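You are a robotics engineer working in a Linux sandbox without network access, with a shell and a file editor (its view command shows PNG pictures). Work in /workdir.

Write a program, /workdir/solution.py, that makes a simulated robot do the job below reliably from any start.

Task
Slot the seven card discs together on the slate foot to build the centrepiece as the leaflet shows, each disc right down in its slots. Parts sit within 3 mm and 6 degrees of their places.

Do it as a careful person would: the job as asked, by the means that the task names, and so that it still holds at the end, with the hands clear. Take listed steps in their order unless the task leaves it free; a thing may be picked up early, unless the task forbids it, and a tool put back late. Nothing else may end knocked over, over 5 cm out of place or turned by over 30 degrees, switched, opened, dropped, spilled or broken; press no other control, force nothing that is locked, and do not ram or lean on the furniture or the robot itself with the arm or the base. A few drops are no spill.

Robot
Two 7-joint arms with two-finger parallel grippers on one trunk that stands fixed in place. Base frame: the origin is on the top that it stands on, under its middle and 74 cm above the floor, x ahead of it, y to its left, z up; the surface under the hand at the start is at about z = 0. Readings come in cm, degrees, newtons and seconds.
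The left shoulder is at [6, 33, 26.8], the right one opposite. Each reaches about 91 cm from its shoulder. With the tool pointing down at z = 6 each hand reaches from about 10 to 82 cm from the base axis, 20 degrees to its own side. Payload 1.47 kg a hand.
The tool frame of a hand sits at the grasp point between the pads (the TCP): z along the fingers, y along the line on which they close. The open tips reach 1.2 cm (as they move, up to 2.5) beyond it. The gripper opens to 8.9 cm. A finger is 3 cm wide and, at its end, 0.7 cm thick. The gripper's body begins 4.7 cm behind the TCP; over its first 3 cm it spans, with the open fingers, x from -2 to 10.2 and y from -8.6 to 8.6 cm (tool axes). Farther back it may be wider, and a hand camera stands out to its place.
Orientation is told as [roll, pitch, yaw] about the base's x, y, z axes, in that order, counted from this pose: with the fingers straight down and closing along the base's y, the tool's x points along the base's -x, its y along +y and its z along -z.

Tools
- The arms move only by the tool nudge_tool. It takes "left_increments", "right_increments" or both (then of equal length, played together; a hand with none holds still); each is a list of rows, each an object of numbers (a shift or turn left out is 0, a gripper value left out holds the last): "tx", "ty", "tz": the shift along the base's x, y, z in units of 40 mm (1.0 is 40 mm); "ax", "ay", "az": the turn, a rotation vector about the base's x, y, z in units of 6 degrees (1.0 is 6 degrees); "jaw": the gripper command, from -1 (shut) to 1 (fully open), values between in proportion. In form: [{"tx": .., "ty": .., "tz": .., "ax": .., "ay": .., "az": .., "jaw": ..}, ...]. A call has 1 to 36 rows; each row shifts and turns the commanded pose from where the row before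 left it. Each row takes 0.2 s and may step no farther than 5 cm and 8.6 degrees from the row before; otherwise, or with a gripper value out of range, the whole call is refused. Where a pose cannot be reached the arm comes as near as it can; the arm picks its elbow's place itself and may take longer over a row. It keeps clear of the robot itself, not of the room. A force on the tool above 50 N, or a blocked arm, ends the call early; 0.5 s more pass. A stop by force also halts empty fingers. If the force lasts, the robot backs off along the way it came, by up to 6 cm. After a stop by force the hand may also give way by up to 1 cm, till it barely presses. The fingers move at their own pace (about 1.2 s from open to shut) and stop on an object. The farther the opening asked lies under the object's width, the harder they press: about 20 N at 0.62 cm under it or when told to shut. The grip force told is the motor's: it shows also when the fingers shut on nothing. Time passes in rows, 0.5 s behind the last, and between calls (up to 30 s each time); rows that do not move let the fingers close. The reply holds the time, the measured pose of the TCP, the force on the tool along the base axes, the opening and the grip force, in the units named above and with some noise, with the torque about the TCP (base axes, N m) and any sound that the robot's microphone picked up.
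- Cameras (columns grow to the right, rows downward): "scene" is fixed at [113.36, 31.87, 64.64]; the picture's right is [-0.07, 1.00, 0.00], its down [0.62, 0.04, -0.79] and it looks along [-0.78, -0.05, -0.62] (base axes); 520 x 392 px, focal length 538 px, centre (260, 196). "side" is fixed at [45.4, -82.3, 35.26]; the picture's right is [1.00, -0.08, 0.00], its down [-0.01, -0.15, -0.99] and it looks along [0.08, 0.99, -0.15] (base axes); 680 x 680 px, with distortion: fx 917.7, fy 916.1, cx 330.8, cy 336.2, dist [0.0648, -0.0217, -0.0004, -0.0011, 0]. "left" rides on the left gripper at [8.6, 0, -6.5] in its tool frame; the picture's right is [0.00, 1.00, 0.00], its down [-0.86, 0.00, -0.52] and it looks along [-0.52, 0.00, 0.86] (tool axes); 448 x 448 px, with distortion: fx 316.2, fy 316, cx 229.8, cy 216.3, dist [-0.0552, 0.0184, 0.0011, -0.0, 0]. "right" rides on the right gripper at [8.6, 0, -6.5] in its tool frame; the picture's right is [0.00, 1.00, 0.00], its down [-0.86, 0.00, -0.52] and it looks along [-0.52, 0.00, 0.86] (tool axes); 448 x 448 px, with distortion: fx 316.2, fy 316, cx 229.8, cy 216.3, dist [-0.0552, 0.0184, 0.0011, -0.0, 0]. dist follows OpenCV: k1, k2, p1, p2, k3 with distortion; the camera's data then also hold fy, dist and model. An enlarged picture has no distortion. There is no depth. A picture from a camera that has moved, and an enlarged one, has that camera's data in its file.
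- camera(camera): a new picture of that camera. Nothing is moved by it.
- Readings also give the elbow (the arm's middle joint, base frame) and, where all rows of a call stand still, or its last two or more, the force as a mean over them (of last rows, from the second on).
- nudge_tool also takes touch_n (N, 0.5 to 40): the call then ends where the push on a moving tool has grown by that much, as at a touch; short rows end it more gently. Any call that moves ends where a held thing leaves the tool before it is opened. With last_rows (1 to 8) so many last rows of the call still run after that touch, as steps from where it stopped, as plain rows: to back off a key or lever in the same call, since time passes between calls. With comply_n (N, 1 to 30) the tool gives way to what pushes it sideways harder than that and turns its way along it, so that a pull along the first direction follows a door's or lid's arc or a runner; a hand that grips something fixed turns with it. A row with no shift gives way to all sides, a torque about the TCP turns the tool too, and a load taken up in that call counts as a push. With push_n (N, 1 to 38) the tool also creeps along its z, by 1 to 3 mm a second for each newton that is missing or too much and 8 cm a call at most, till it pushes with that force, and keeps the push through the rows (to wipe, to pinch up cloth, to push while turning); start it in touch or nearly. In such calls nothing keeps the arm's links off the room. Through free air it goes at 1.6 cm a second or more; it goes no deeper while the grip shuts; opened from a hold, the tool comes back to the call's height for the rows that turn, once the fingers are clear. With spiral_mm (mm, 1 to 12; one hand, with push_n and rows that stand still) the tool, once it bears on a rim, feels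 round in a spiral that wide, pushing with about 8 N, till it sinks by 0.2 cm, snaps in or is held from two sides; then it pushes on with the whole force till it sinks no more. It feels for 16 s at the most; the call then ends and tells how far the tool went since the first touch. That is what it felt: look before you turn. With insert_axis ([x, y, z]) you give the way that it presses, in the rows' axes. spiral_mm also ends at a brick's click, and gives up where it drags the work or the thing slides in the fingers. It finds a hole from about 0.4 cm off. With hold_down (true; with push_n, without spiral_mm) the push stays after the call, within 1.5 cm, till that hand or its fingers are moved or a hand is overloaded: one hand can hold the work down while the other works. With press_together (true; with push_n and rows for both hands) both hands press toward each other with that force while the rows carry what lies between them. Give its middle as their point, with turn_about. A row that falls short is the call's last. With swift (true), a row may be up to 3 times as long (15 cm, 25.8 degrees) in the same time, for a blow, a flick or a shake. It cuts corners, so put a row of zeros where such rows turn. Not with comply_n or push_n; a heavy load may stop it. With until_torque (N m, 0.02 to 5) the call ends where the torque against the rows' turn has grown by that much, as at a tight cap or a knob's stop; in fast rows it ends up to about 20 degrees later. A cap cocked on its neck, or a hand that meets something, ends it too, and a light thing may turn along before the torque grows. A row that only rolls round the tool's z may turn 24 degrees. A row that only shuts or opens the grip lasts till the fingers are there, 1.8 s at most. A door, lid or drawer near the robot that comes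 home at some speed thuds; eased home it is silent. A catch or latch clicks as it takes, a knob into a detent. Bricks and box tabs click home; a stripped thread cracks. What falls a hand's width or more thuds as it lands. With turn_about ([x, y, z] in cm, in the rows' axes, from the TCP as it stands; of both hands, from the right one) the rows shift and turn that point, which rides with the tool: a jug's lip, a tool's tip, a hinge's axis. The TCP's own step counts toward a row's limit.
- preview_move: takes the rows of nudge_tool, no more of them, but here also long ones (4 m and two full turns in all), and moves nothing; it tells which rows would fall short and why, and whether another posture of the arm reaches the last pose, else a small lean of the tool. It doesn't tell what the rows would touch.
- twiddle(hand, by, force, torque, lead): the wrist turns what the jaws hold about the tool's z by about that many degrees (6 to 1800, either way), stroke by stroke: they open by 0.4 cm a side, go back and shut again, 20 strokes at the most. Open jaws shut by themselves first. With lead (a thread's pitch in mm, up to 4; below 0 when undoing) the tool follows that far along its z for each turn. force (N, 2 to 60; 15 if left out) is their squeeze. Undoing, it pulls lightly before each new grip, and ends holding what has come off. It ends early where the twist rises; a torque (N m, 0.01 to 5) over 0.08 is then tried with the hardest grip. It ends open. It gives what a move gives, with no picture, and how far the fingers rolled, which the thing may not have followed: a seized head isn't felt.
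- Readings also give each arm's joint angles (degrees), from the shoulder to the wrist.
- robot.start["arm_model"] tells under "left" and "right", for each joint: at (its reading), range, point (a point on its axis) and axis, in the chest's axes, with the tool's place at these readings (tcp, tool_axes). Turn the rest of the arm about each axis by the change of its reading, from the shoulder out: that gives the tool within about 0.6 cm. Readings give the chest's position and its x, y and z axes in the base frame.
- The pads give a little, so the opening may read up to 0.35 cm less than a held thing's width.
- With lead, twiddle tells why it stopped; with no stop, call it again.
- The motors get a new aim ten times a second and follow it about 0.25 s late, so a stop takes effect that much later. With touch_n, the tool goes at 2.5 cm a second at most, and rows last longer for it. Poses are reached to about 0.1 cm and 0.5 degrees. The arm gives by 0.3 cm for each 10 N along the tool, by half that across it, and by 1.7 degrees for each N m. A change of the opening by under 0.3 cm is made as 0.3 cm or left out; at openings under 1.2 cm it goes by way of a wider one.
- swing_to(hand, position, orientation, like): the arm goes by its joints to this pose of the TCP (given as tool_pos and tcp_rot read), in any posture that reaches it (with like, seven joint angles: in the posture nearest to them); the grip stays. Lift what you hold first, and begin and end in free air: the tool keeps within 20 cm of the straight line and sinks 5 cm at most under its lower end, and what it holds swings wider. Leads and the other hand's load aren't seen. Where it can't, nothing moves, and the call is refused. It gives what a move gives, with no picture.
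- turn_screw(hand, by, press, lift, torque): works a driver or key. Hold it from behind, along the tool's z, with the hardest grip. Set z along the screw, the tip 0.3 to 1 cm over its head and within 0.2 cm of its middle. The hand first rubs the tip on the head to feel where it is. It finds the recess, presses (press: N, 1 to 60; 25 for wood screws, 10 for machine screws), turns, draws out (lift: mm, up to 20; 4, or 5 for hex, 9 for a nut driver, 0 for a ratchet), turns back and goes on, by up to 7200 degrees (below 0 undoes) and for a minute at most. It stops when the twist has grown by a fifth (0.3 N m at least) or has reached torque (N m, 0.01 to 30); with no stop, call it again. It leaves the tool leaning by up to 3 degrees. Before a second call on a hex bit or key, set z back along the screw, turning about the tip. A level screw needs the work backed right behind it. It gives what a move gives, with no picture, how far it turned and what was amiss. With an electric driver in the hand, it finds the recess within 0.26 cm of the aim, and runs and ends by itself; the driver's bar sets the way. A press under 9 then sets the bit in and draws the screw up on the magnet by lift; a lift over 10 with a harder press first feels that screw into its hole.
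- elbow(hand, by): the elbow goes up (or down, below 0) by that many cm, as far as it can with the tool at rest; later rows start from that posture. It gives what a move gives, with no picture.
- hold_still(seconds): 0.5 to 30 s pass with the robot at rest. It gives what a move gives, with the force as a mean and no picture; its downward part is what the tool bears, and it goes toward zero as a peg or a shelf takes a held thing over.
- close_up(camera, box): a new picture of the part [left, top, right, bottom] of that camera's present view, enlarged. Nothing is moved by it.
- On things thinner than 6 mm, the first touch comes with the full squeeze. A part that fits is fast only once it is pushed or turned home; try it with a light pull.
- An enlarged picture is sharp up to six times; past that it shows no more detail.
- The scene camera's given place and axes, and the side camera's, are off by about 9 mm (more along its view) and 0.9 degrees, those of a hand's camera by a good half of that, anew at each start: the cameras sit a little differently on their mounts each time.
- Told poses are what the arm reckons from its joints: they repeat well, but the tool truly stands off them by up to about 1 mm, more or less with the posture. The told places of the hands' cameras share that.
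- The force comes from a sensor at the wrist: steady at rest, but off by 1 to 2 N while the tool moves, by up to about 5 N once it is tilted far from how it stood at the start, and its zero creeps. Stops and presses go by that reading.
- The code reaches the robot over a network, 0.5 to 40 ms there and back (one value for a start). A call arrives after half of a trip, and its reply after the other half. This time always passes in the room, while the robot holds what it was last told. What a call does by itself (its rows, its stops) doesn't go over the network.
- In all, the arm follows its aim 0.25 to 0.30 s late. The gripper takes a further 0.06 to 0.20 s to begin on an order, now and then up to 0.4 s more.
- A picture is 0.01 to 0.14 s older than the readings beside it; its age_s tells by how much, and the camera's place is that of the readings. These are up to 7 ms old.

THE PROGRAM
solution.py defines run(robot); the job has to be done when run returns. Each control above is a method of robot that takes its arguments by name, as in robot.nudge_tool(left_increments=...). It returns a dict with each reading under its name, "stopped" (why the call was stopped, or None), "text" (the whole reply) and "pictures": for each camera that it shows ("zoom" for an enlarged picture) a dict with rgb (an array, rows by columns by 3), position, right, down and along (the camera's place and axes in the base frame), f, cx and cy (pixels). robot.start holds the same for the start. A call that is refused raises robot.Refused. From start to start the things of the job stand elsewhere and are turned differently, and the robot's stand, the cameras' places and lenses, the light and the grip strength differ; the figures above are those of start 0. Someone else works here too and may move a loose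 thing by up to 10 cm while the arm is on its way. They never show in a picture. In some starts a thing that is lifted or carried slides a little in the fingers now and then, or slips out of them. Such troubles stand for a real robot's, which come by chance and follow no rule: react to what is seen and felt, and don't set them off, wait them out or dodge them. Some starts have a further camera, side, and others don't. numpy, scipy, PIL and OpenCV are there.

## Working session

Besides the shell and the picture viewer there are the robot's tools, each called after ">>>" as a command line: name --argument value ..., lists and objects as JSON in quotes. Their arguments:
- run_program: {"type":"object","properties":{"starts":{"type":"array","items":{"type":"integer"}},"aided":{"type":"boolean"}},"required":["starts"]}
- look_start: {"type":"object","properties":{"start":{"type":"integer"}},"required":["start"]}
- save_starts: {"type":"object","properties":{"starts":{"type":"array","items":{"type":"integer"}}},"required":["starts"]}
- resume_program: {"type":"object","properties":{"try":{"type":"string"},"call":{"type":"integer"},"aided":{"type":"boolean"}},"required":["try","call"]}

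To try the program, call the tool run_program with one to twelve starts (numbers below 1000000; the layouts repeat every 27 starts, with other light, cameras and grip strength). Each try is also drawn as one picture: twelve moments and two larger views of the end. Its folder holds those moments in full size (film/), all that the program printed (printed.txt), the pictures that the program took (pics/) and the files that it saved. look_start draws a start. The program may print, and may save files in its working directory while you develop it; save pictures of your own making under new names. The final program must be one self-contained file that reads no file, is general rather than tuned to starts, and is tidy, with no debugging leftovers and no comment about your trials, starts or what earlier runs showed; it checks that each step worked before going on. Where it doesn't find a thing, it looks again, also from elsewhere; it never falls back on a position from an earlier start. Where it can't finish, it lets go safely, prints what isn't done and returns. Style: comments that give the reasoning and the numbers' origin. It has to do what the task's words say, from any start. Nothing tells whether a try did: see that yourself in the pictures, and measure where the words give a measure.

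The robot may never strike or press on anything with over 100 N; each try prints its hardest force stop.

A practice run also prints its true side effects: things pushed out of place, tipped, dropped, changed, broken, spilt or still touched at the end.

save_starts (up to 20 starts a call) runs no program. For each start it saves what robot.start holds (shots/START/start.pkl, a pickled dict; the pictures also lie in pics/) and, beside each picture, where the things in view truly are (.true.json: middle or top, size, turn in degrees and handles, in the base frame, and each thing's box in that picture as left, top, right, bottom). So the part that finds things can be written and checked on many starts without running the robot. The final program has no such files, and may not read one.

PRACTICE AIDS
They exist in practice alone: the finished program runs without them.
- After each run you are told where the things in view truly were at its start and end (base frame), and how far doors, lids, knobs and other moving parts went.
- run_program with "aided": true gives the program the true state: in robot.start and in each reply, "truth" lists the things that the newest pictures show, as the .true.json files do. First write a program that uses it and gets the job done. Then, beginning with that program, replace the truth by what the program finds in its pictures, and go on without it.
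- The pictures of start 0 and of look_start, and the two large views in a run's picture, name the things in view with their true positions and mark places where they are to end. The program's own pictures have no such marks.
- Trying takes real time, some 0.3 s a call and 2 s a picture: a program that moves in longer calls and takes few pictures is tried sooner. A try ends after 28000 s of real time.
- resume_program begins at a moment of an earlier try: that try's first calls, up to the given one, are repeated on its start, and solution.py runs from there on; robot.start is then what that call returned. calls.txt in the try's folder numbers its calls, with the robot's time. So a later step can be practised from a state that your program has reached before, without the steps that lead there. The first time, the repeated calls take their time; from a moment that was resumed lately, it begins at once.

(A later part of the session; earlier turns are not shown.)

```bash
cd /workdir && cat src/f_*.py
```

```text
# ---------------------------------------------------------------- moving and looking

GAP = 1.8                       # the jaws' opening round a disc's faces: room for 7 mm of error each side
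RIM_GAP = 2 * RADIUS + 0.7      # and round its rim: little more, for the tips go forward as the jaws shut
# One finger as the hand's camera sees it (tool y, and z from its tip), a little too large; it hides things.
FINGER = Plate([(-0.05, 0.1), (-0.05, -7), (3.8, -7), (2.4, -3.4), (1.6, -3.2), (1.6, -1.1), (0.8, -1.1), (0.8, 0.1)],
               3.4, 2.0)


def other(hand):
    return HANDS[hand == HANDS[0]]


def fingers(tool, opening):
    return [(FINGER, tool @ pose(y=side * opening / 2, z=tip_reach(opening), yaw=side * 90)) for side in (-1, 1)]


class Hold:
    """A disc in a hand; `place` is its pose in the tool's frame."""

    def __init__(self, hand, disc, place):
        self.hand, self.disc, self.place = hand, disc, place
        self.by_rim = bool(abs(place[1, 1]) < 0.5)
        self.width, self.opening = (2 * RADIUS, RIM_GAP) if self.by_rim else (THICK, GAP)

    def spin(self):
        """Of a disc held by its faces: the turn about the tool's y from the fingers' direction to its top."""
        return math.degrees(math.atan2(self.place[0, 2], self.place[2, 2]))

    def squared(self):
        """The hold once the pads have pushed the disc to their middle and, if they meet its faces, flat."""
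        x, _, z = self.place[:3, 3]
        if self.by_rim:
            return Hold(self.hand, self.disc, pose(y=-self.place[1, 3]) @ self.place)
        return Hold(self.hand, self.disc, pose(x, 0, z, spin=self.spin()))


class Body:
    """The robot: its readings, its moves and its cameras."""

    def __init__(self, robot, things):
        self.robot, self.things, self.readings = robot, things, dict(robot.start)
        self.arms = {hand: Arm(robot.start["arm_model"][hand], robot.start["chest position"]) for hand in HANDS}
        self.lenses = {name: View(picture) for name, picture in robot.start["pictures"].items()}
        self.mounts = {hand: inv(self.tool(hand)) @ self.lenses[hand].camera for hand in HANDS}
        self.camera_errors = {}     # from a hand camera's told pose to its true one, once measured
        self.table_tints = {}       # for each camera, the table's tint in each whole picture
        self.floor = 0.0            # the hands stay above this while a thing's place is unknown
        self.load = None            # the hold on the disc that is being carried
        self.exits = {}             # for a hand that is at work, the pose to draw back to; None for straight up
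        self.failed = []            # (hand, pose) of strokes that came to nothing
        arms = np.vstack([self.spheres(hand) for hand in HANDS])
        # No wall stands where the arms are, nor where their shoulders turn.
        self.free = hull(circles(np.vstack([arms, *((*arm.shoulder, 13) for arm in self.arms.values())])))
        cameras = [(*lens.camera[:3, 3], 4) for lens in self.lenses.values()]
        self.fixtures = np.vstack([TRUNK_BALLS, *(ball for ball in cameras if cdist([ball[:3]], arms[:, :3]).min() > 13)])

    def call(self, control, **arguments):
        """Use a control; every reply is checked for a disc that is no longer in the fingers."""
        reply = getattr(self.robot, control)(**arguments)
        self.readings.update(reply)
        if self.load and not self.grips(self.load):
            load, self.load = self.load, None
            raise Astray(load.disc, (self.tool(load.hand) @ load.place)[:3, 3], "has slipped out of the fingers")
        return reply

    def tool(self, hand):
        T = pose(*self.readings[hand + "_tool_pos"])
        T[:3, :3] = Rotation.from_euler("xyz", self.readings[hand + "_tcp_rot"], degrees=True).as_matrix()
        return T @ DOWN

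    def joints(self, hand):
        return np.array(self.readings[hand + "_joint angles"], float)

    def opening(self, hand):
        return self.readings[hand + "_gripper_width"]

    def spheres(self, hand, last_link=7):
        arm = self.arms[hand]
        return np.c_[arm.centres(self.joints(hand))[0], arm.radii][arm.link <= last_link]

    def known(self):
        return [thing for thing in self.things if thing.T is not None]

    def solids(self, without=None):
        return [solid for thing in self.known() for solid in thing.solids(without=without)]

    def plates(self, without=None):
        return [plate for thing in self.known() for plate in thing.plates(without)]

    # The jaws

    def jaws(self, hand, opening):
        self.call("nudge_tool", **{hand + "_increments": [{"jaw": 2 * opening / FULL_OPENING - 1}]})
        self.arms[hand].cover(max(opening, GAP))

    def grips(self, hold):
        """Whether the fingers press on something of the disc's size."""
        least, most = (hold.width - 0.35, hold.width + 0.2) if hold.by_rim else (THICK / 2, 2 * THICK)
        return least < self.opening(hold.hand) < most and self.readings[hold.hand + "_grip_force"] > 2

    def pinch(self, hold):
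        """Shut the jaws on a disc; edge to edge they are only asked for their least step, 0.3, under its width."""
        self.jaws(hold.hand, hold.width - 0.3 if hold.by_rim else 0)
        if not self.grips(hold):
            self.call("hold_still", seconds=0.5)        # the gripper now and then begins late
        if not self.grips(hold):
            print("   pinch", self.opening(hold.hand), self.readings[hold.hand + "_grip_force"])  #D
            self.jaws(hold.hand, hold.opening)
            raise Trouble(f"the fingers did not close on the {hold.disc.colour} disc")

    def let_go(self):
        load, self.load = self.load, None
        self.jaws(load.hand, load.opening)
        return load

    # Straight moves, close to the work

    def move(self, hand, T, step=2.5, rest=0, **options):
        """Go straight to T; returns why the move was stopped, if it was."""
        here = self.tool(hand)
        shift, turning = T[:3, 3] - here[:3, 3], rotvec(T @ inv(here))
        count = max(1, math.ceil(np.linalg.norm(shift) / step), math.ceil(np.linalg.norm(turning) / 6))
        row = dict(zip(("tx", "ty", "tz", "ax", "ay", "az"), (np.r_[shift / 4, turning / 6] / count).tolist()))
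        rows = [row] * count + [{"tx": 0.0}] * rest
        return self.call("nudge_tool", **{hand + "_increments": rows}, **options)["stopped"]

    def lift(self, hand, rise, **options):
        return self.move(hand, pose(z=rise) @ self.tool(hand), **options)

    def settle(self, hand, T, point):
        """Bring a point of the tool to where it is at T, as closely as the joints' friction lets it."""
        for _ in range(4):
            here = self.tool(hand)
            miss = carry(T, point) - carry(here, point)
            askew = np.linalg.norm(rotvec(T @ inv(here))) > 0.4
            if np.linalg.norm(miss[:2]) < 0.05 and abs(miss[2]) < 0.12 and not askew:
                break
            # A joint that comes unstuck overshoots, so a small miss is only made up in part.
            self.move(hand, T if askew or np.linalg.norm(miss) > 0.2 else pose(*0.6 * miss) @ here, rest=2)
        return np.linalg.norm(carry(T, point) - carry(self.tool(hand), point))

    def reach(self, hand, T, point):
        """Go to T with a light touch, where nothing should be in the way."""
        if self.move(hand, T, touch_n=5):
            raise Trouble(f"the {hand} hand touched something on its way")
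        if self.settle(hand, T, point) > 0.25:
            raise NoWay(f"the {hand} arm falls short")

    def exit(self, hand):
        return above(self.tool(hand), self.solids()) if self.exits[hand] is None else self.exits[hand]

    def withdraw(self):
        """Draw back any hand that is at work."""
        for hand in list(self.exits):
            far = self.exit(hand)
            if self.move(hand, far):        # a disc that has just been lost can end a move once more
                self.move(hand, far)
            del self.exits[hand]

    # Swings, through free air

    def planner(self, hand, alone=False):
        """alone: as if the other arm, apart from its column, had already made room, unless it is at work."""
        # Nor does a wall stand where a hand is meant to work, or where the leaflet's reader would sit.
        spots = [(*carry(thing.T, (0, -80, 0)), 20) if isinstance(thing, Leaflet) else (*where[:3, 3], 14)
                 for thing in self.known() for where, _ in thing.solids()]
        area = ConvexHull(np.vstack([self.free, circles(spots)])).equations
        spheres = self.spheres(other(hand), 1 if alone and other(hand) not in self.exits else 7)
        if other(hand) in self.exits:
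            back = (self.exit(other(hand)) - self.tool(other(hand)))[:3, 3]
            spheres = np.vstack([spheres, spheres[self.arms[other(hand)].link >= 4] + (*back, 0)])
        # A disc is carried low, so that it would not fall far; an empty hand keeps farther off.
        comfort = 3 if self.load and self.load.hand == hand else 5
        return Planner(self.arms[hand], self.solids(), np.vstack([self.fixtures, spheres]), area, self.floor, comfort,
                       [there for used, there in self.failed if used == hand])

    def swing(self, hand, goal):
        """Go to a posture by a clear way; the way is planned anew wherever the arm did otherwise."""
        arm, refused, way = self.arms[hand], [], []
        for _ in range(14):
            way = way or self.planner(hand).way(self.joints(hand), goal, refused)
            q = way.pop(0)
            T = arm.tool(q)
            orientation = Rotation.from_matrix((T @ DOWN)[:3, :3]).as_euler("xyz", degrees=True)
            try:
                stopped = self.call("swing_to", hand=hand, position=T[:3, 3].tolist(),
                                    orientation=orientation.tolist(), like=q.tolist())["stopped"]
            except self.robot.Refused:
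                refused, way = refused + [q], []
                if sum(np.array_equal(q, goal) for q in refused) > 2:
                    break
                continue
            if stopped and "left the tool" not in stopped:
                raise Bump(f"the {hand} arm was stopped on its way: {stopped}")
            if not way and not stopped:
                return
            if stopped or np.abs(self.joints(hand) - q).max() > 8:
                way = []
        raise NoWay(f"the {hand} arm found no way")

    def make_room(self, hand, postures):
        """Move the other arm aside if it is close to any of these postures."""
        idle, arm = self.arms[other(hand)], self.arms[hand]
        used, radii = arm.centres(postures).reshape(-1, 3), np.tile(arm.radii, len(postures))
        movable = idle.link >= 2

        def crowding(q):
            gaps = (cdist(idle.centres(q)[0, movable], used) - radii).min(1) - idle.radii[movable]
            wanted = np.where(idle.link[movable] > 2, 10, 5)
            return np.max(np.maximum(wanted - gaps, 0) ** 2 / 2 + 20 * np.maximum(2.5 - gaps, 0))

        now = self.joints(other(hand))
        if crowding(now) < 3 or other(hand) in self.exits:
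            return
        # Resting postures, with the hand high and pointing down.  While the upper arm stands about upright,
        # joints 1 and 3 can turn against each other, which swings the shoulder's bulge out of the way.
        rests = np.array([(idle.mirror * bearing - twisted, back, twisted, 85 - back, 0, 95, 0)
                          for bearing in range(-105, 106, 15) for back in (-5, -20) for twisted in range(-90, 91, 30)], float)
        rests = rests[np.all((rests > idle.low + 10) & (rests < idle.high - 10), axis=1)]
        costs = (self.planner(other(hand)).risk(rests) + [crowding(q) for q in rests]
                 + np.abs(rests[:, 2]) / 45 + np.abs(rests - now)[:, :6].max(1) / 60)
        if costs.min() < crowding(now):
            self.swing(other(hand), rests[np.argmin(costs)])

    def go(self, hand, posture, then=()):
        """Swing to a posture, with room for the postures that are to follow it."""
        self.make_room(hand, np.vstack([np.linspace(self.joints(hand), posture, 6), *then]))
        self.swing(hand, posture)

    def begin(self, hand, stroke, then=()):
        """Swing to the top of a stroke."""
        if stroke.cost == np.inf:
            raise NoWay(f"the {hand} hand cannot work there")
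        self.go(hand, stroke.at_far, [stroke.at_work, *then])
        self.exits[hand] = None

    def visit(self, choices, near=None):
        """Go to the handiest of several (penalty, hand, pose); returns that hand."""
        planners, options = {hand: self.planner(hand, alone=True) for hand in HANDS}, []
        for penalty, hand, T in sorted(choices, key=lambda choice: choice[0]):
            if len(options) >= 3 and penalty > options[2][0]:
                break
            cost, q = planners[hand].posture(T, self.joints(hand) if near is None else near)
            if cost < np.inf:
                options = sorted(options + [(penalty + cost, hand, q)], key=lambda option: option[0])
        for _, hand, q in options[:3]:
            try:
                self.go(hand, q)
                return hand
            except NoWay:
                pass
        raise NoWay("no hand can get to a place to look from")

    # Pictures

    def look(self, camera, points=None, still=False):
        """A picture of the present view, enlarged to just take in these points."""
        lens, box = self.lenses[camera], None
        if camera in HANDS:
            if not still:
                self.call("hold_still", seconds=0.5)        # the arm trails its aim, the picture the readings
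            lens.camera = self.tool(camera) @ self.mounts[camera]
        if points is not None:
            pixels = lens.project(points)
            low, high = np.clip([pixels.min(0) - 10, pixels.max(0) + 10], 0, lens.size)
            if np.all(high - low > 20) and np.all(high - low < 0.9 * lens.size):
                box = [*np.floor(low).astype(int).tolist(), *np.ceil(high).astype(int).tolist()]
        if box:
            view = View(self.call("close_up", camera=camera, box=box)["pictures"]["zoom"])
        else:
            view = View(self.call("camera", camera=camera)["pictures"][camera])
        if camera in HANDS:
            view.camera = view.camera @ self.camera_errors.get(camera, np.eye(4))
            view.in_front = fingers(self.tool(camera), self.opening(camera))
        standing = [self.spheres(hand, 4 if hand == camera else 7) for hand in HANDS]
        view.blank(np.vstack([TRUNK_BALLS, *standing]))
        # Colours are judged against the table's, which only whole pictures show enough of.
        seen = self.table_tints.setdefault(camera, [])
        if not box:
            seen.append(table_tint(view))
        view.balance = np.median(seen or [table_tint(view)], 0)
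        if not box:
            self.free = hull(np.vstack([self.free, table_spots(view)]))
        return view
```

```bash
cd /workdir && cat src/g_*.py src/h_*.py src/i_*.py
```

```text
# ---------------------------------------------------------------- finding things by their colours

# Each material's ln(red / green), ln(green / blue) and ln(green), less those of the teal table top
# in the same picture, and their scatter; measured over many cameras and lights.
PAINTS = {"table": ((0.04, 0.00, 0.0), (0.05, 0.035, 0.4)),
          "wood": ((0.49, 0.29, 0.0), (0.08, 0.10, 0.25)),
          "slate": ((0.27, -0.03, -0.35), (0.04, 0.03, 0.22)),
          "brass": ((0.48, 0.75, -0.7), (0.08, 0.18, 0.5)),
          "paper": ((0.31, 0.06, 0.4), (0.05, 0.04, 0.3)),
          "pink": ((0.60, 0.09, -0.1), (0.05, 0.05, 0.3)),
          "grey": ((0.32, 0.06, 0.25), (0.05, 0.06, 0.3)),
          "green": ((0.05, 0.30, 0.1), (0.05, 0.06, 0.3)),
          "gold": ((0.45, 0.58, 0.2), (0.06, 0.08, 0.3))}
CARDS = ("pink", "grey", "green", "gold")


def tint(rgb):
    red, green, blue = np.moveaxis(np.log(np.asarray(rgb, np.float32) + 4), -1, 0)
    return np.stack([red - green, green - blue, green], axis=-1)


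def unlikeness(tints, paint):
    middle, scatter = PAINTS[paint]
    return np.sum(((tints - middle) / scatter) ** 2, axis=-1)


def table_tint(view):
    """The tint of the table: that of the most teal fifth of the open pixels that are not nearly black."""
    tints = tint(cv2.GaussianBlur(view.rgb, (0, 0), 0.8))[view.open >= view.open.max()]
    tints = tints[tints[:, 2] >= min(3.5, np.median(tints[:, 2]))]
    redness = tints[:, 0] - 0.6 * tints[:, 1]
    # The limits are the table's under the strongest colour casts, in case little of it shows.
    return np.clip(np.median(tints[redness <= np.percentile(redness, 20)], 0), (-0.45, -0.22, 4.0), (-0.17, 0.06, 5.2))


def balanced(view):
    return tint(cv2.GaussianBlur(view.rgb, (0, 0), 0.8)) - view.balance


def bare_table(view):
    """The mask of the pixels that surely show the table: the sky in the window is of its hue, but brighter."""
    tints = balanced(view)
    bare = (unlikeness(tints, "table") < 6.8) & (tints[..., 2] < 0.45)
    return cv2.erode(bare.astype(np.uint8) * view.open, np.ones((7, 7)))


def table_spots(view):
    """Places where a picture shows the table, drawn 6% towards the camera to allow for its errors."""
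    rays, eye = view.rays(np.argwhere(cv2.erode(bare_table(view), np.ones((3, 3))))[::7, ::-1]), view.camera[:3, 3]
    rays = rays[rays[:, 2] < -0.3]
    return (eye - 0.94 * rays * eye[2] / rays[:, 2:])[:, :2]


class Glance:
    """A whole picture, sorted by material."""

    def __init__(self, view):
        self.view, tints = view, balanced(view)
        like = {paint: 1 / (1 + (unlikeness(tints, paint) / 9) ** 3) for paint in PAINTS}
        table, wood = like["table"], like["wood"]
        card = np.max([like[paint] for paint in CARDS], 0)
        dark = np.clip(3 * (cv2.blur(tints[..., 2], (61, 61)) - tints[..., 2]), 0, 1) * (1 - table)
        # The brown floor passes for wood or brass, but lies outside the table's outline.
        top = cv2.erode((table > 0.7).astype(np.uint8) * view.open, np.ones((5, 5)))
        if top.any():
            cv2.fillConvexPoly(top, cv2.convexHull(cv2.findNonZero(top)), 1)
        top = cv2.dilate(top, np.ones((9, 9)))
        # What each kind of spot gains or loses by what is seen there.  Bare table round a thing
        # proves little by itself, so it gains little.
        gains = {"table": 1.3 * table - 0.8,
                 "board": top * np.maximum(2 * wood, 0.9 * card) - table - 0.6,
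                 "card": 1.2 * np.maximum(card, wood) - table - 0.5,
                 "slate": 2 * top * np.maximum(like["slate"], like["brass"] / 2) - table - 0.7,
                 "brass": 3 * top * cv2.dilate(like["brass"], np.ones((5, 5))) - table - 1,
                 "paper": 1.5 * like["paper"] * (1 - dark) - 2 * table - 0.6,
                 "print": 3 * dark - 2 * table - 1}
        self.gains = {kind: (gain * view.open).astype(np.float32) for kind, gain in gains.items()}

    def score(self, spots, places):
        """How well a thing's spots fit this picture, for each of the places (x, y, yaw)."""
        view, total = self.view, np.zeros(len(places), np.float32)
        eye, axes = view.camera[:3, 3], view.camera[:3, :3].astype(np.float32)
        turns = turn(2, places[:, 2]).astype(np.float32)
        away = (np.c_[places[:, :2], 0 * places[:, 0]] - eye).astype(np.float32)
        away_own = np.einsum("nji,nj->ni", turns, away)
        origin, to_camera = away @ axes, np.einsum("ji,njk->nik", axes, turns)
        for kind, point, normal in spots:
            q = origin + to_camera @ point
            pixels = (view.centre + view.f * q[:, :2] / np.maximum(q[:, 2:], 1e-3)).clip(0, view.size - 1).astype(int)
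            facing = -(away_own + point) @ normal / np.maximum(q[:, 2], 1e-3)
            total += self.gains[kind][pixels[:, 1], pixels[:, 0]] * np.clip(4 * facing - 0.3, 0, 1)
        # A near picture counts for more than a far one.
        return total / len(spots) * np.minimum(view.f / np.linalg.norm(away, axis=1) / 6, 2)


def spots_of(thing):
    """Sample spots on and round a thing: (kind, point, the side from which it shows)."""
    up, spots = (0, 0, 1), []
    circle = turn(2, np.arange(15, 360, 30))[:, :, 0]
    if isinstance(thing, Leaflet):
        def panel(foot, x, s):
            slope = np.array([0, LEAFLET_RIDGE - foot, LEAFLET_TOP])
            return (x, foot, 0) + s * unit(slope), (0, np.sign(foot) * slope[2], abs(slope[1]))

        spots += [("paper", *panel(LEAFLET_FRONT, x, s)) for x in (-20, -7, 7, 20) for s in (1, 13.5, 28.5)]
        spots += [("paper", *panel(LEAFLET_FRONT, x, 6.3)) for x in (-9, 4.5, 19.5)]
        spots += [("paper", *panel(LEAFLET_BACK, x, s)) for x in (-20, 0, 20) for s in (4, 25)]
        # The dark round plan at the lower right, and the foot drawn at the upper left.
        spots += [("print", *panel(LEAFLET_FRONT, 12.5 + 3.5 * x, 6.3 + 3.5 * s)) for x, s, _ in circle[::2]]
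        spots += [("print", *panel(LEAFLET_FRONT, x, 18)) for x in (-17, -13)]
        spots += [("table", (x, LEAFLET_FRONT - 2, 0), (0, -1, 0.6)) for x in range(-20, 21, 8)]
        spots += [("table", (x, y, 0), (x, 0, 12)) for x in (-23.5, 23.5) for y in (-8, -2, 6)]
        spots += [("table", (x, LEAFLET_BACK + 2.5, 0), (0, 1, 0.3)) for x in (-16, 0, 16)]
    elif isinstance(thing, Rack):
        end = thing.length / 2
        spots += [("board", (x, y, RACK_TOP), up) for x in (-2.9, 0, 2.9) for y in np.linspace(0.7 - end, end - 0.7, 7)]
        spots += [("table", (x, y, 0), (x, 0, 2)) for x in (-5, 5) for y in np.linspace(1 - end, end - 1, 5)]
        spots += [("table", (x, side * (end + 1.8), 0), (0, side, 0.6)) for x in (-2.5, 0, 2.5) for side in (-1, 1)]
    else:
        spots += [("slate", (5.2 * x, 5.2 * y, FOOT_TOP), (x, y, 1 if thing.discs() else 4)) for x, y, _ in circle]
        spots += [("table", (7.6 * x, 7.6 * y, 0), (x, y, 1)) for x, y, _ in circle]
        if len(thing.discs()) < 3:
            spots += [("brass", (x, y, FOOT_TOP + 1.5), up) for x in (-2.7, 0, 2.7) for y in PAIR]
    for disc, x, side in itertools.product(thing.discs(), (-2.2, 2.2), (-1, 1)):
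        spots.append(("card", carry(disc.place, (x, 0, 1.2)), side * disc.place[:3, 1]))
    return [(kind, np.float32(point), np.float32(unit(np.array(side, float)))) for kind, point, side in spots]


def doubt(places, refuted):
    """How often a close look near each place has been in vain."""
    return sum(np.linalg.norm(places[:, :2] - T[:2, 3], axis=1) < 4 for T in refuted)


def likeliest(thing, glances, places, count=1, middle=None, refuted=()):
    """The best (score, pose) of a thing among the places (x, y, yaw), each polished, none close to another.

    Of places that no picture shows, those nearest to `middle` come first.
    """
    spots = spots_of(thing)

    def scores(some):
        total = sum(glance.score(spots, some) for glance in glances) - doubt(some, refuted) / 2
        return total if middle is None else total - np.hypot(*(some[:, :2] - middle).T) / 2000

    found, rough = [], scores(places)
    while len(found) < count and len(places):
        starts = places[np.argsort(-rough)[:5]]
        for step in (1.0, 0.5):
            starts = (starts[:, None] + np.array(list(itertools.product((-1, 0, 1), repeat=3))) * (step, step, 5 * step)).reshape(-1, 3)
            fine = scores(starts)
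            starts = starts[np.argsort(-fine)[:5]]
        found.append((fine.max(), pose(*starts[0, :2], 0, starts[0, 2])))
        far = np.hypot(*(places[:, :2] - starts[0, :2]).T) > 8
        places, rough = places[far], rough[far]
    return sorted(found, key=lambda entry: -entry[0])


def places_in(low, high, step, yaws):
    return np.stack(np.meshgrid(np.arange(low[0], high[0], step), np.arange(low[1], high[1], step), yaws), -1).reshape(-1, 3)


class Trace:
    """Where a picture shows a card's colour that the known things do not account for: 1 if so, -1 if not."""

    def __init__(self, view, colour, things):
        self.view, tints = view, balanced(view)
        unlike = {paint: unlikeness(tints, paint) for paint in PAINTS}
        # The floor beside the table is as brown as the racks, and the leaflet has discs printed on it.
        unlike["paper"] = unlike[colour]
        rival, covered = np.minimum(np.minimum(unlike["table"], unlike["wood"]), 36), np.zeros(view.open.shape, bool)
        for T, half, paint in (solid for thing in things for solid in thing.painted_solids()):
            mask = view.shadow(corners([(T, np.add(half, 0.2))])) > 0
            rival, covered = np.where(mask, np.minimum(rival, unlike[paint]), rival), covered | mask
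        gain = np.tanh((rival - unlike[colour]) / 6)
        # Where a known thing shows, the disc may still lie behind it.
        self.gain = np.where(covered, np.maximum(gain, -0.1), gain) * view.open

    def guesses(self, count):
        """Middles and normals of discs that would cover some of the coloured pixels: flat ones, and others."""
        weights = np.maximum(cv2.blur(self.gain, (7, 7)), 1e-2).ravel() ** 3
        rows, columns = np.unravel_index(RANDOM.choice(weights.size, count, p=weights / weights.sum()), self.gain.shape)
        rays = self.view.rays(np.c_[columns, rows])
        flat, eye = RANDOM.random(count) < 0.3, self.view.camera[:3, 3]
        heights = np.where(flat, THICK / 2, RANDOM.exponential(5, count))
        middles = eye + rays * ((heights - eye[2]) / np.minimum(rays[:, 2], -0.1))[:, None]
        return np.c_[middles, np.where(flat[:, None], (0, 0, 1), unit(RANDOM.normal(size=(count, 3))))]

    def score(self, points, middles, normals):
        """The gain over each disc's face, by the area that it takes up against a disc that lies flat below."""
        columns, rows = np.moveaxis(np.clip(self.view.project(points) + 0.5, 0, self.view.size - 1).astype(int), -1, 0)
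        eye = self.view.camera[:3, 3]
        facing = np.abs(np.sum(unit(eye - middles) * normals, 1)) + THICK / RADIUS
        return self.gain[rows, columns].mean(1) * facing * (eye[2] / np.maximum(eye[2] - middles[:, 2], 8)) ** 2


def likeliest_disc(traces, solids, refuted=()):
    """The (score, pose but for its spin) of the disc that best explains the traces, by breeding guesses."""
    face = np.vstack([ring(radius, count) for radius, count in ((1.3, 5), (2.4, 10), (3.2, 15))])

    def axes(normals):
        level = unit(np.cross(normals, (1e-3, 2e-3, 1)))
        return np.stack([level, normals, np.cross(level, normals)], axis=-1)

    def scores(guesses):
        middles, normals = guesses[:, :3], unit(guesses[:, 3:])
        offsets = np.einsum("nij,pj->npi", axes(normals), face)
        seen = sum(trace.score(middles[:, None] + offsets, middles, normals) for trace in traces)
        # It has to rest on something, without being sunk into it.
        body = middles[:, None] + offsets * RADIUS / 3.2
        gap = np.minimum(body[..., 2], distance(body, solids)).min(1)
        return seen * 0.5 ** doubt(middles, refuted) - 0.1 * len(traces) * np.maximum(np.abs(gap) - 0.4, 0)

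    guesses = np.vstack([trace.guesses(2400 // len(traces)) for trace in traces])
    for size in np.geomspace(1.2, 0.1, 10):
        best = guesses[np.argsort(-scores(guesses))[:40]]
        steps = RANDOM.normal(size=(20, 40, 6)) * size * (1, 1, 0.6, 0.2, 0.2, 0.2)
        guesses = np.vstack([best, *(best + steps)])
    fine = scores(guesses)
    best, T = guesses[np.argmax(fine)], np.eye(4)
    T[:3] = np.c_[axes(unit(best[3:])), best[:3]]
    return fine.max(), T


# ---------------------------------------------------------------- measuring things

def viewpoint(target, yaw, height, back=0.0, aside=0.0, slant=0.0):
    """A tool pose over a target, drawn back to its camera's side and slanted that way about the target."""
    return pose(*target, yaw, -slant) @ pose(-back, aside, height) @ DOWN


def around(T, margin):
    """Points round the disc at T."""
    return corners([(T, np.add(DISC_SOLID, margin))])


def locate(thing, T, views, spread, others=()):
    """Fit a thing's place on the table (x, y, z, yaw) to pictures, from T on; returns it and the fit."""
    T = pose(z=-T[2, 3]) @ T
    fit = Fit(views, lambda x: thing.laid_out(T @ pose(*x)), spread, others).search().search(0.25).refine()
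    debug("locate " + thing.name, fit, T @ pose(*fit.x))  #D
    return T @ pose(*fit.x), fit


def free_fit(plate, T, views, spread, others=(), reaches=(7, 5, 4, 3, 2, 2), search=False):
    """Fit one plate, free in all six ways; returns its pose and the fit."""
    fit = Fit(views, lambda x: [(plate, T @ twist(x))], spread, others)
    if search:
        fit.search().search(0.25)
    return T @ twist(fit.refine(reaches).x), fit


def loose_fit(plate, T, views, others=()):
    """Fit a disc whose pose is known roughly and whose spin not at all: first its rim, then its slots."""
    T, _ = free_fit(BLANK, T, views, (0.7, 0.7, 0.7, 10, 0.01, 10), others, search=True)
    spins, score = np.arange(360), np.zeros(360)
    turns = T[:3, :3] @ turn(1, spins)
    for view in views:
        side = np.sign(carry(inv(T), view.camera[:3, 3])[1])
        slots = (np.hypot(*plate.points[:, ::2].T) < RADIUS - 0.15) & (plate.points[:, 1] * side > 0.99 * plate.half)
        pixels, ahead = (view.project(T[:3, 3] + np.einsum("sij,pj->spi", turns, points[slots]))
                         for points in (plate.points, plate.points + 0.01 * plate.directions))
        direction = np.rint(np.arctan2(*np.moveaxis(ahead - pixels, -1, 0)) * -8 / math.pi).astype(int) % 8
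        at = np.clip(pixels + 0.5, 0, view.size - 1).astype(int)
        score += (view.edge_maps(2.5)[direction, at[..., 1], at[..., 0]] * view.open[at[..., 1], at[..., 0]]).sum(1)
    fits = []
    for _ in range(4):
        spin = np.argmax(score)
        score[np.abs(wrap(spins - spin)) < 10] = -1
        fits.append(free_fit(plate, T @ pose(spin=spin), views, (0.2, 0.2, 0.2, 2, 2, 2), others))
    print("   spins", [(round(angles(inv(T) @ found)[1]), int(fit.tally())) for found, fit in fits])  #D
    return max(fits, key=lambda found: found[1].tally())


def misfits(view, T, others):
    """How badly the disc at T fits each kind of card, by its tint and by its slots; None if it hardly shows."""
    eye = view.camera[:3, 3]
    facing = unit(carry(inv(T), eye))[1]
    # Spots on its upper part that miss the slots and the gold disc's heart.
    points = carry(T, [(x, np.sign(facing) * THICK / 2, z) for x in np.linspace(-2.8, 2.8, 15) for z in np.linspace(-1, 2, 7)
                       if 1.7 < math.hypot(x, z) < 3.0 and (z < 1.5 or abs(x) < 1.5)])
    points = points[view.inside(view.project(points))]
    for plate, where in others + view.in_front:
        points = points[~plate.hides(carry(inv(where), eye), carry(inv(where), points))]
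    if len(points) < 8 or abs(facing) < 0.15:
        return None
    columns, rows = np.rint(view.project(points)).astype(int).T
    seen = np.median(balanced(view)[rows, columns], 0)
    tallies = {colour: free_fit(DISC[colour], T, [view], (0.2, 0.1, 0.1, 0.5, 3, 1), others)[1].tally() for colour in CARDS}
    print("   card", seen, [round(float(unlikeness(seen, c))) for c in CARDS], [int(tallies[c]) for c in CARDS])  #D
    return {colour: unlikeness(seen, colour) - tallies[colour] / 2 for colour in CARDS}


def in_fingers(view, hold, tool):
    """The hold as the hand's own picture shows it, or as it was if the disc cannot be made out.

    A disc that is held by its faces shows edge-on, which only tells where its plane is.
    """
    plate, T = hold.disc.plate, tool @ hold.place
    if hold.by_rim:
        found, fit = loose_fit(plate, T, [view])
    else:
        fit = Fit([view], lambda x: [(plate, T @ pose(y=x[0]))], [0.15]).search().refine()
        found = T @ pose(y=fit.x[0])
    debug("in fingers", fit, inv(tool) @ found)  #D
    return Hold(hold.hand, hold.disc, inv(tool) @ found) if fit.support() > 0.55 else hold


def in_plane(view, hold, tool, others):
    """The hold as a picture of the disc's face shows it, or None if the disc cannot be made out.

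    Its weight may have slid it down in its plane by as much as the fingers overlap it.
    """
    T = tool @ hold.place
    T = pose(*T[2, 1] * T[:3, 1] - (0, 0, 1)) @ T

    def slid(x):
        return [(hold.disc.plate, T @ pose(x[0], 0, x[1], spin=x[2]))]

    fit = Fit([view], slid, (2.3, 2.3, 5), others + fingers(tool, THICK)).search().search(0.25).refine()
    debug("in plane", fit, inv(tool) @ slid(fit.x)[0][1])  #D
    return Hold(hold.hand, hold.disc, inv(tool) @ slid(fit.x)[0][1]) if fit.support() > 0.6 else None


# ---------------------------------------------------------------- ways to hold a disc

REACH = 2.7             # from the TCP to a held disc's middle: the tips, 2.4 on, then stay above the discs below
DEPTH = 0.8             # how far the tips go past a disc's plane to take it by its rim, unless they touch first
STANDOFF = 4.5          # this far back the tips are still 1.2 off the rim
HANDOVER = 50           # what passing a disc to the other hand costs, against awkward postures
SPINS = [pose(spin=spin) @ pose(yaw=flip) for spin in range(0, 360, 15) for flip in (0, 180)]
# Shallower holds leave room for things nearby, or for the other hand.
BY_FACES = [(0, pose(z=REACH)), (6, pose(z=REACH + 0.8)), (12, pose(z=REACH + 1.6))]
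BY_RIM = [(10 + abs(lean) / 3 + 10 * (DEPTH - depth), pose(z=tip_reach(2 * RADIUS) - depth, spin=lean) @ pose(lean=90))
          for depth, lean in itertools.product((DEPTH, 0.45), range(-45, 46, 15))]
OVERLAP = 1.4           # a disc is leant this far over an edge: the fingers, 1.5 each side of its middle, then miss the edge


def with_disc(hold):
    """Spheres that cover a hand and the rim of the disc that it holds."""
    return np.vstack([hand_balls(hold.width), np.insert(carry(hold.place, ring(RADIUS - 0.1, 66)), 3, 0.17, axis=1)])


def tilt(tool):
    """How far the fingers are from pointing straight down."""
    return math.degrees(math.acos(np.clip(-tool[2, 2], -1, 1)))


def levelled(T):
    """A disc's pose, laid exactly flat if the pictures cannot tell it from that."""
    axis = np.cross(T[:3, 1], (0, 0, np.sign(T[2, 1])))
    if T[2, 1] ** 2 < 0.5 or np.linalg.norm(axis) > math.sin(math.radians(4)):
        return T
    return pose(*T[:3, 3]) @ twist(np.r_[0, 0, 0, np.degrees(axis)]) @ pose(*-T[:3, 3]) @ T


def grips(T):
    """The (penalty, place) of all holds on the disc at T that come from above."""
    for (penalty, place), spin in itertools.product(BY_FACES + BY_RIM, SPINS):
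        leaning = tilt(T @ inv(place @ spin))
        if leaning < 62:
            yield penalty + leaning / 3, place @ spin


def proppings(T, ledges):
    """Ways to lean the disc that lies flat at T on a ledge: (penalty, the tool's poses from the pinch on)."""
    reach = tip_reach(2 * RADIUS)
    for ledge, flip in itertools.product(ledges, (0, 180)):
        slope = math.degrees(math.asin(ledge[2, 3] / (2 * RADIUS - OVERLAP)))
        end = pose(z=0.3) @ ledge @ pose(spin=slope) @ pose(RADIUS - OVERLAP, 0, reach, flip) @ DOWN
        before = pose(*(OVERLAP + 0.5) * ledge[:3, 0]) @ end
        # The way is just above the table, or else over the discs in the racks.
        for turned, rise in itertools.product((0, -30, 30, -60, 60, -90, 90), (0, RACK_DISC_Z + RADIUS + 1)):
            start = viewpoint((*T[:2, 3], 0), angles(ledge)[0] + flip + turned, reach + 0.3)
            path = [start, pose(z=rise) @ start, pose(z=rise) @ before, before, end] if rise else [start, before, end]
            yield math.dist(start[:3, 3], before[:3, 3]) + abs(turned) / 5 + 5 * rise, path


class Routes:
    """What it takes to get a disc from a hold into a free seat, directly or by way of the other hand."""

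    def __init__(self, body, tower):
        self.body, self.tower = body, tower
        self.planners = {hand: body.planner(hand, alone=True) for hand in HANDS}
        self.seatings, self.offerings, self.costs = {}, {}, {}

    def seating(self, hold):
        """The best (cost, stroke, seat, turn of the disc into itself) that needs no other hand."""
        found = [(np.inf, None, None, None)]
        for seat, same in itertools.product(self.tower.free_seats(), symmetries(hold.disc.colour)):
            work = self.tower.T @ seat @ inv(hold.place @ same)
            # Leaning by more, the fingers would come down on the discs below.
            if tilt(work) < 36 and not hold.by_rim:
                planner = self.planners[hold.hand]
                stroke = planner.stroke(work, GAP, planner.solids)
                found.append((stroke.cost + tilt(work) / 3, stroke, seat, same))
        return min(found, key=lambda entry: entry[0])

    def direct(self, hand, disc, spin):
        """The cost of seating from a hold by the faces, reckoned once for each 15 degrees of spin."""
        key = hand, round(spin / 15) * 15 % 360
        if key not in self.seatings:
            self.seatings[key] = self.seating(Hold(hand, disc, pose(z=REACH, spin=key[1])))[0]
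        return self.seatings[key]

    def offers(self, hold):
        """The (penalty, hold) with which the other hand can take the disc over, the two hands keeping apart."""
        middle, normal = hold.place[:3, 3], hold.place[:3, 1] * (1 if hold.place[1:3, 1].sum() > 0 else -1)
        key = *np.rint(middle * 5), *np.rint(normal * 20)
        if key not in self.offerings:
            plane = pose(*middle)
            plane[:3, :3] = Rotation.align_vectors([normal], [(0, 1, 0)])[0].as_matrix()
            giver, taker = hand_balls(hold.opening), hand_balls(GAP)
            # The robot wants 2 between its palms; the fingers need only miss each other.
            margins = np.where(np.add.outer(giver[:, 3], taker[:, 3]) > 2.5, 2.0, 0.2) + np.add.outer(giver[:, 3], taker[:, 3])
            self.offerings[key] = []
            for spin in SPINS:
                for penalty, place in BY_FACES:
                    tool = plane @ inv(place @ spin)
                    if np.all(cdist(giver[:, :3], carry(tool, taker[:, :3])) > margins):
                        self.offerings[key].append((penalty, inv(tool)))
                        break
        return [(penalty, Hold(other(hold.hand), hold.disc, to_taker @ hold.place)) for penalty, to_taker in self.offerings[key]]

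    def cost(self, hold, handovers=2):
        key = hold.hand, handovers, *np.rint(hold.place[:3, 1:] * (10, 10, 2)).ravel()
        if key not in self.costs:
            cost = np.inf if hold.by_rim else self.direct(hold.hand, hold.disc, hold.spin())
            self.costs[key] = min(cost, self.indirect(hold, handovers)) if handovers and cost > HANDOVER else cost
        return self.costs[key]

    def indirect(self, hold, handovers=2):
        """The cost of the best route that begins with a handover."""
        return HANDOVER + min((more + self.cost(then, handovers - 1) for more, then in self.offers(hold)), default=np.inf)

    def passes_on(self, hold):
        return self.cost(hold) < self.cost(hold, 0)

    def meeting(self, load):
        """Where a disc can best change hands: the taker's hold, and each arm's postures there and drawn back."""
        offers = [(penalty + self.cost(hold, 1), hold) for penalty, hold in self.offers(load)]
        least = min((value for value, _ in offers), default=np.inf)
        if least == np.inf:
            raise NoWay("neither hand can seat the disc")
        offers = [offer for offer in offers if offer[0] < least + 20]
        hands, arms = (load.hand, other(load.hand)), self.body.arms
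        # Between the things and the columns there is surely table to fall on.
        anchors = [thing.T[:2, 3] for thing in self.body.known() if isinstance(thing, (Tower, Rack))]
        anchors += [arm.shoulder[:2] for arm in arms.values()]
        across = unit(arms[hands[1]].shoulder - arms[hands[0]].shoulder)
        rough = []
        for R in Rotation.from_quat(RANDOM.normal(size=(5000, 4))).as_matrix():
            value, hold = offers[RANDOM.integers(len(offers))]
            T = pose(*RANDOM.dirichlet(np.full(len(anchors), 0.7)) @ anchors, RANDOM.uniform(16, 36))
            T[:3, :3] = R
            tools = [T @ inv(each.place) for each in (load, hold)]
            if max(map(tilt, tools)) < 95 and (tools[0] - tools[1])[:3, 2] @ across > 0.5 and abs(T[1, 3]) < 20:
                value += T[2, 3] / 4
                for hand, tool in zip(hands, tools):
                    value += arms[hand].strain(arms[hand].postures(tool)).min(initial=np.inf) if value < np.inf else 0
                cramped = min(room([tool], np.array([*PALM_BALLS, LOAD_BALL]), self.planners[load.hand].solids) for tool in tools) < 3
                rough.append((value + 1000 * cramped, hold, tools))
        found = [(np.inf, None, None)]
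        for value, hold, tools in sorted(rough, key=lambda entry: entry[0])[:60]:
            postures = []
            for hand, tool in zip(hands, tools):
                cost, there = self.planners[hand].posture(tool)
                more, back = self.planners[hand].posture(tool @ pose(z=-12), there) if cost < np.inf else (np.inf, None)
                value, postures = value + cost + more, postures + [(there, back)]
            if value < np.inf:
                a, b = (arms[hand] for hand in hands)
                gaps = cdist(a.centres(postures[0][0])[0], b.centres(postures[1][0])[0]) - np.add.outer(a.radii, b.radii)
                gap = gaps[np.minimum.outer(a.link, b.link) < 7].min()
                found.append((value + max(6 - gap, 0) ** 2 if gap > 2.5 else np.inf, hold, postures))
        value, hold, postures = min(found, key=lambda entry: entry[0])
        print("   meeting", round(value, 1), len(offers), round(least, 1), len(rough), sum(f[0] < np.inf for f in found))  #D
        if value == np.inf:
            raise NoWay("the hands find no place to pass the disc on")
        return hold, postures
```

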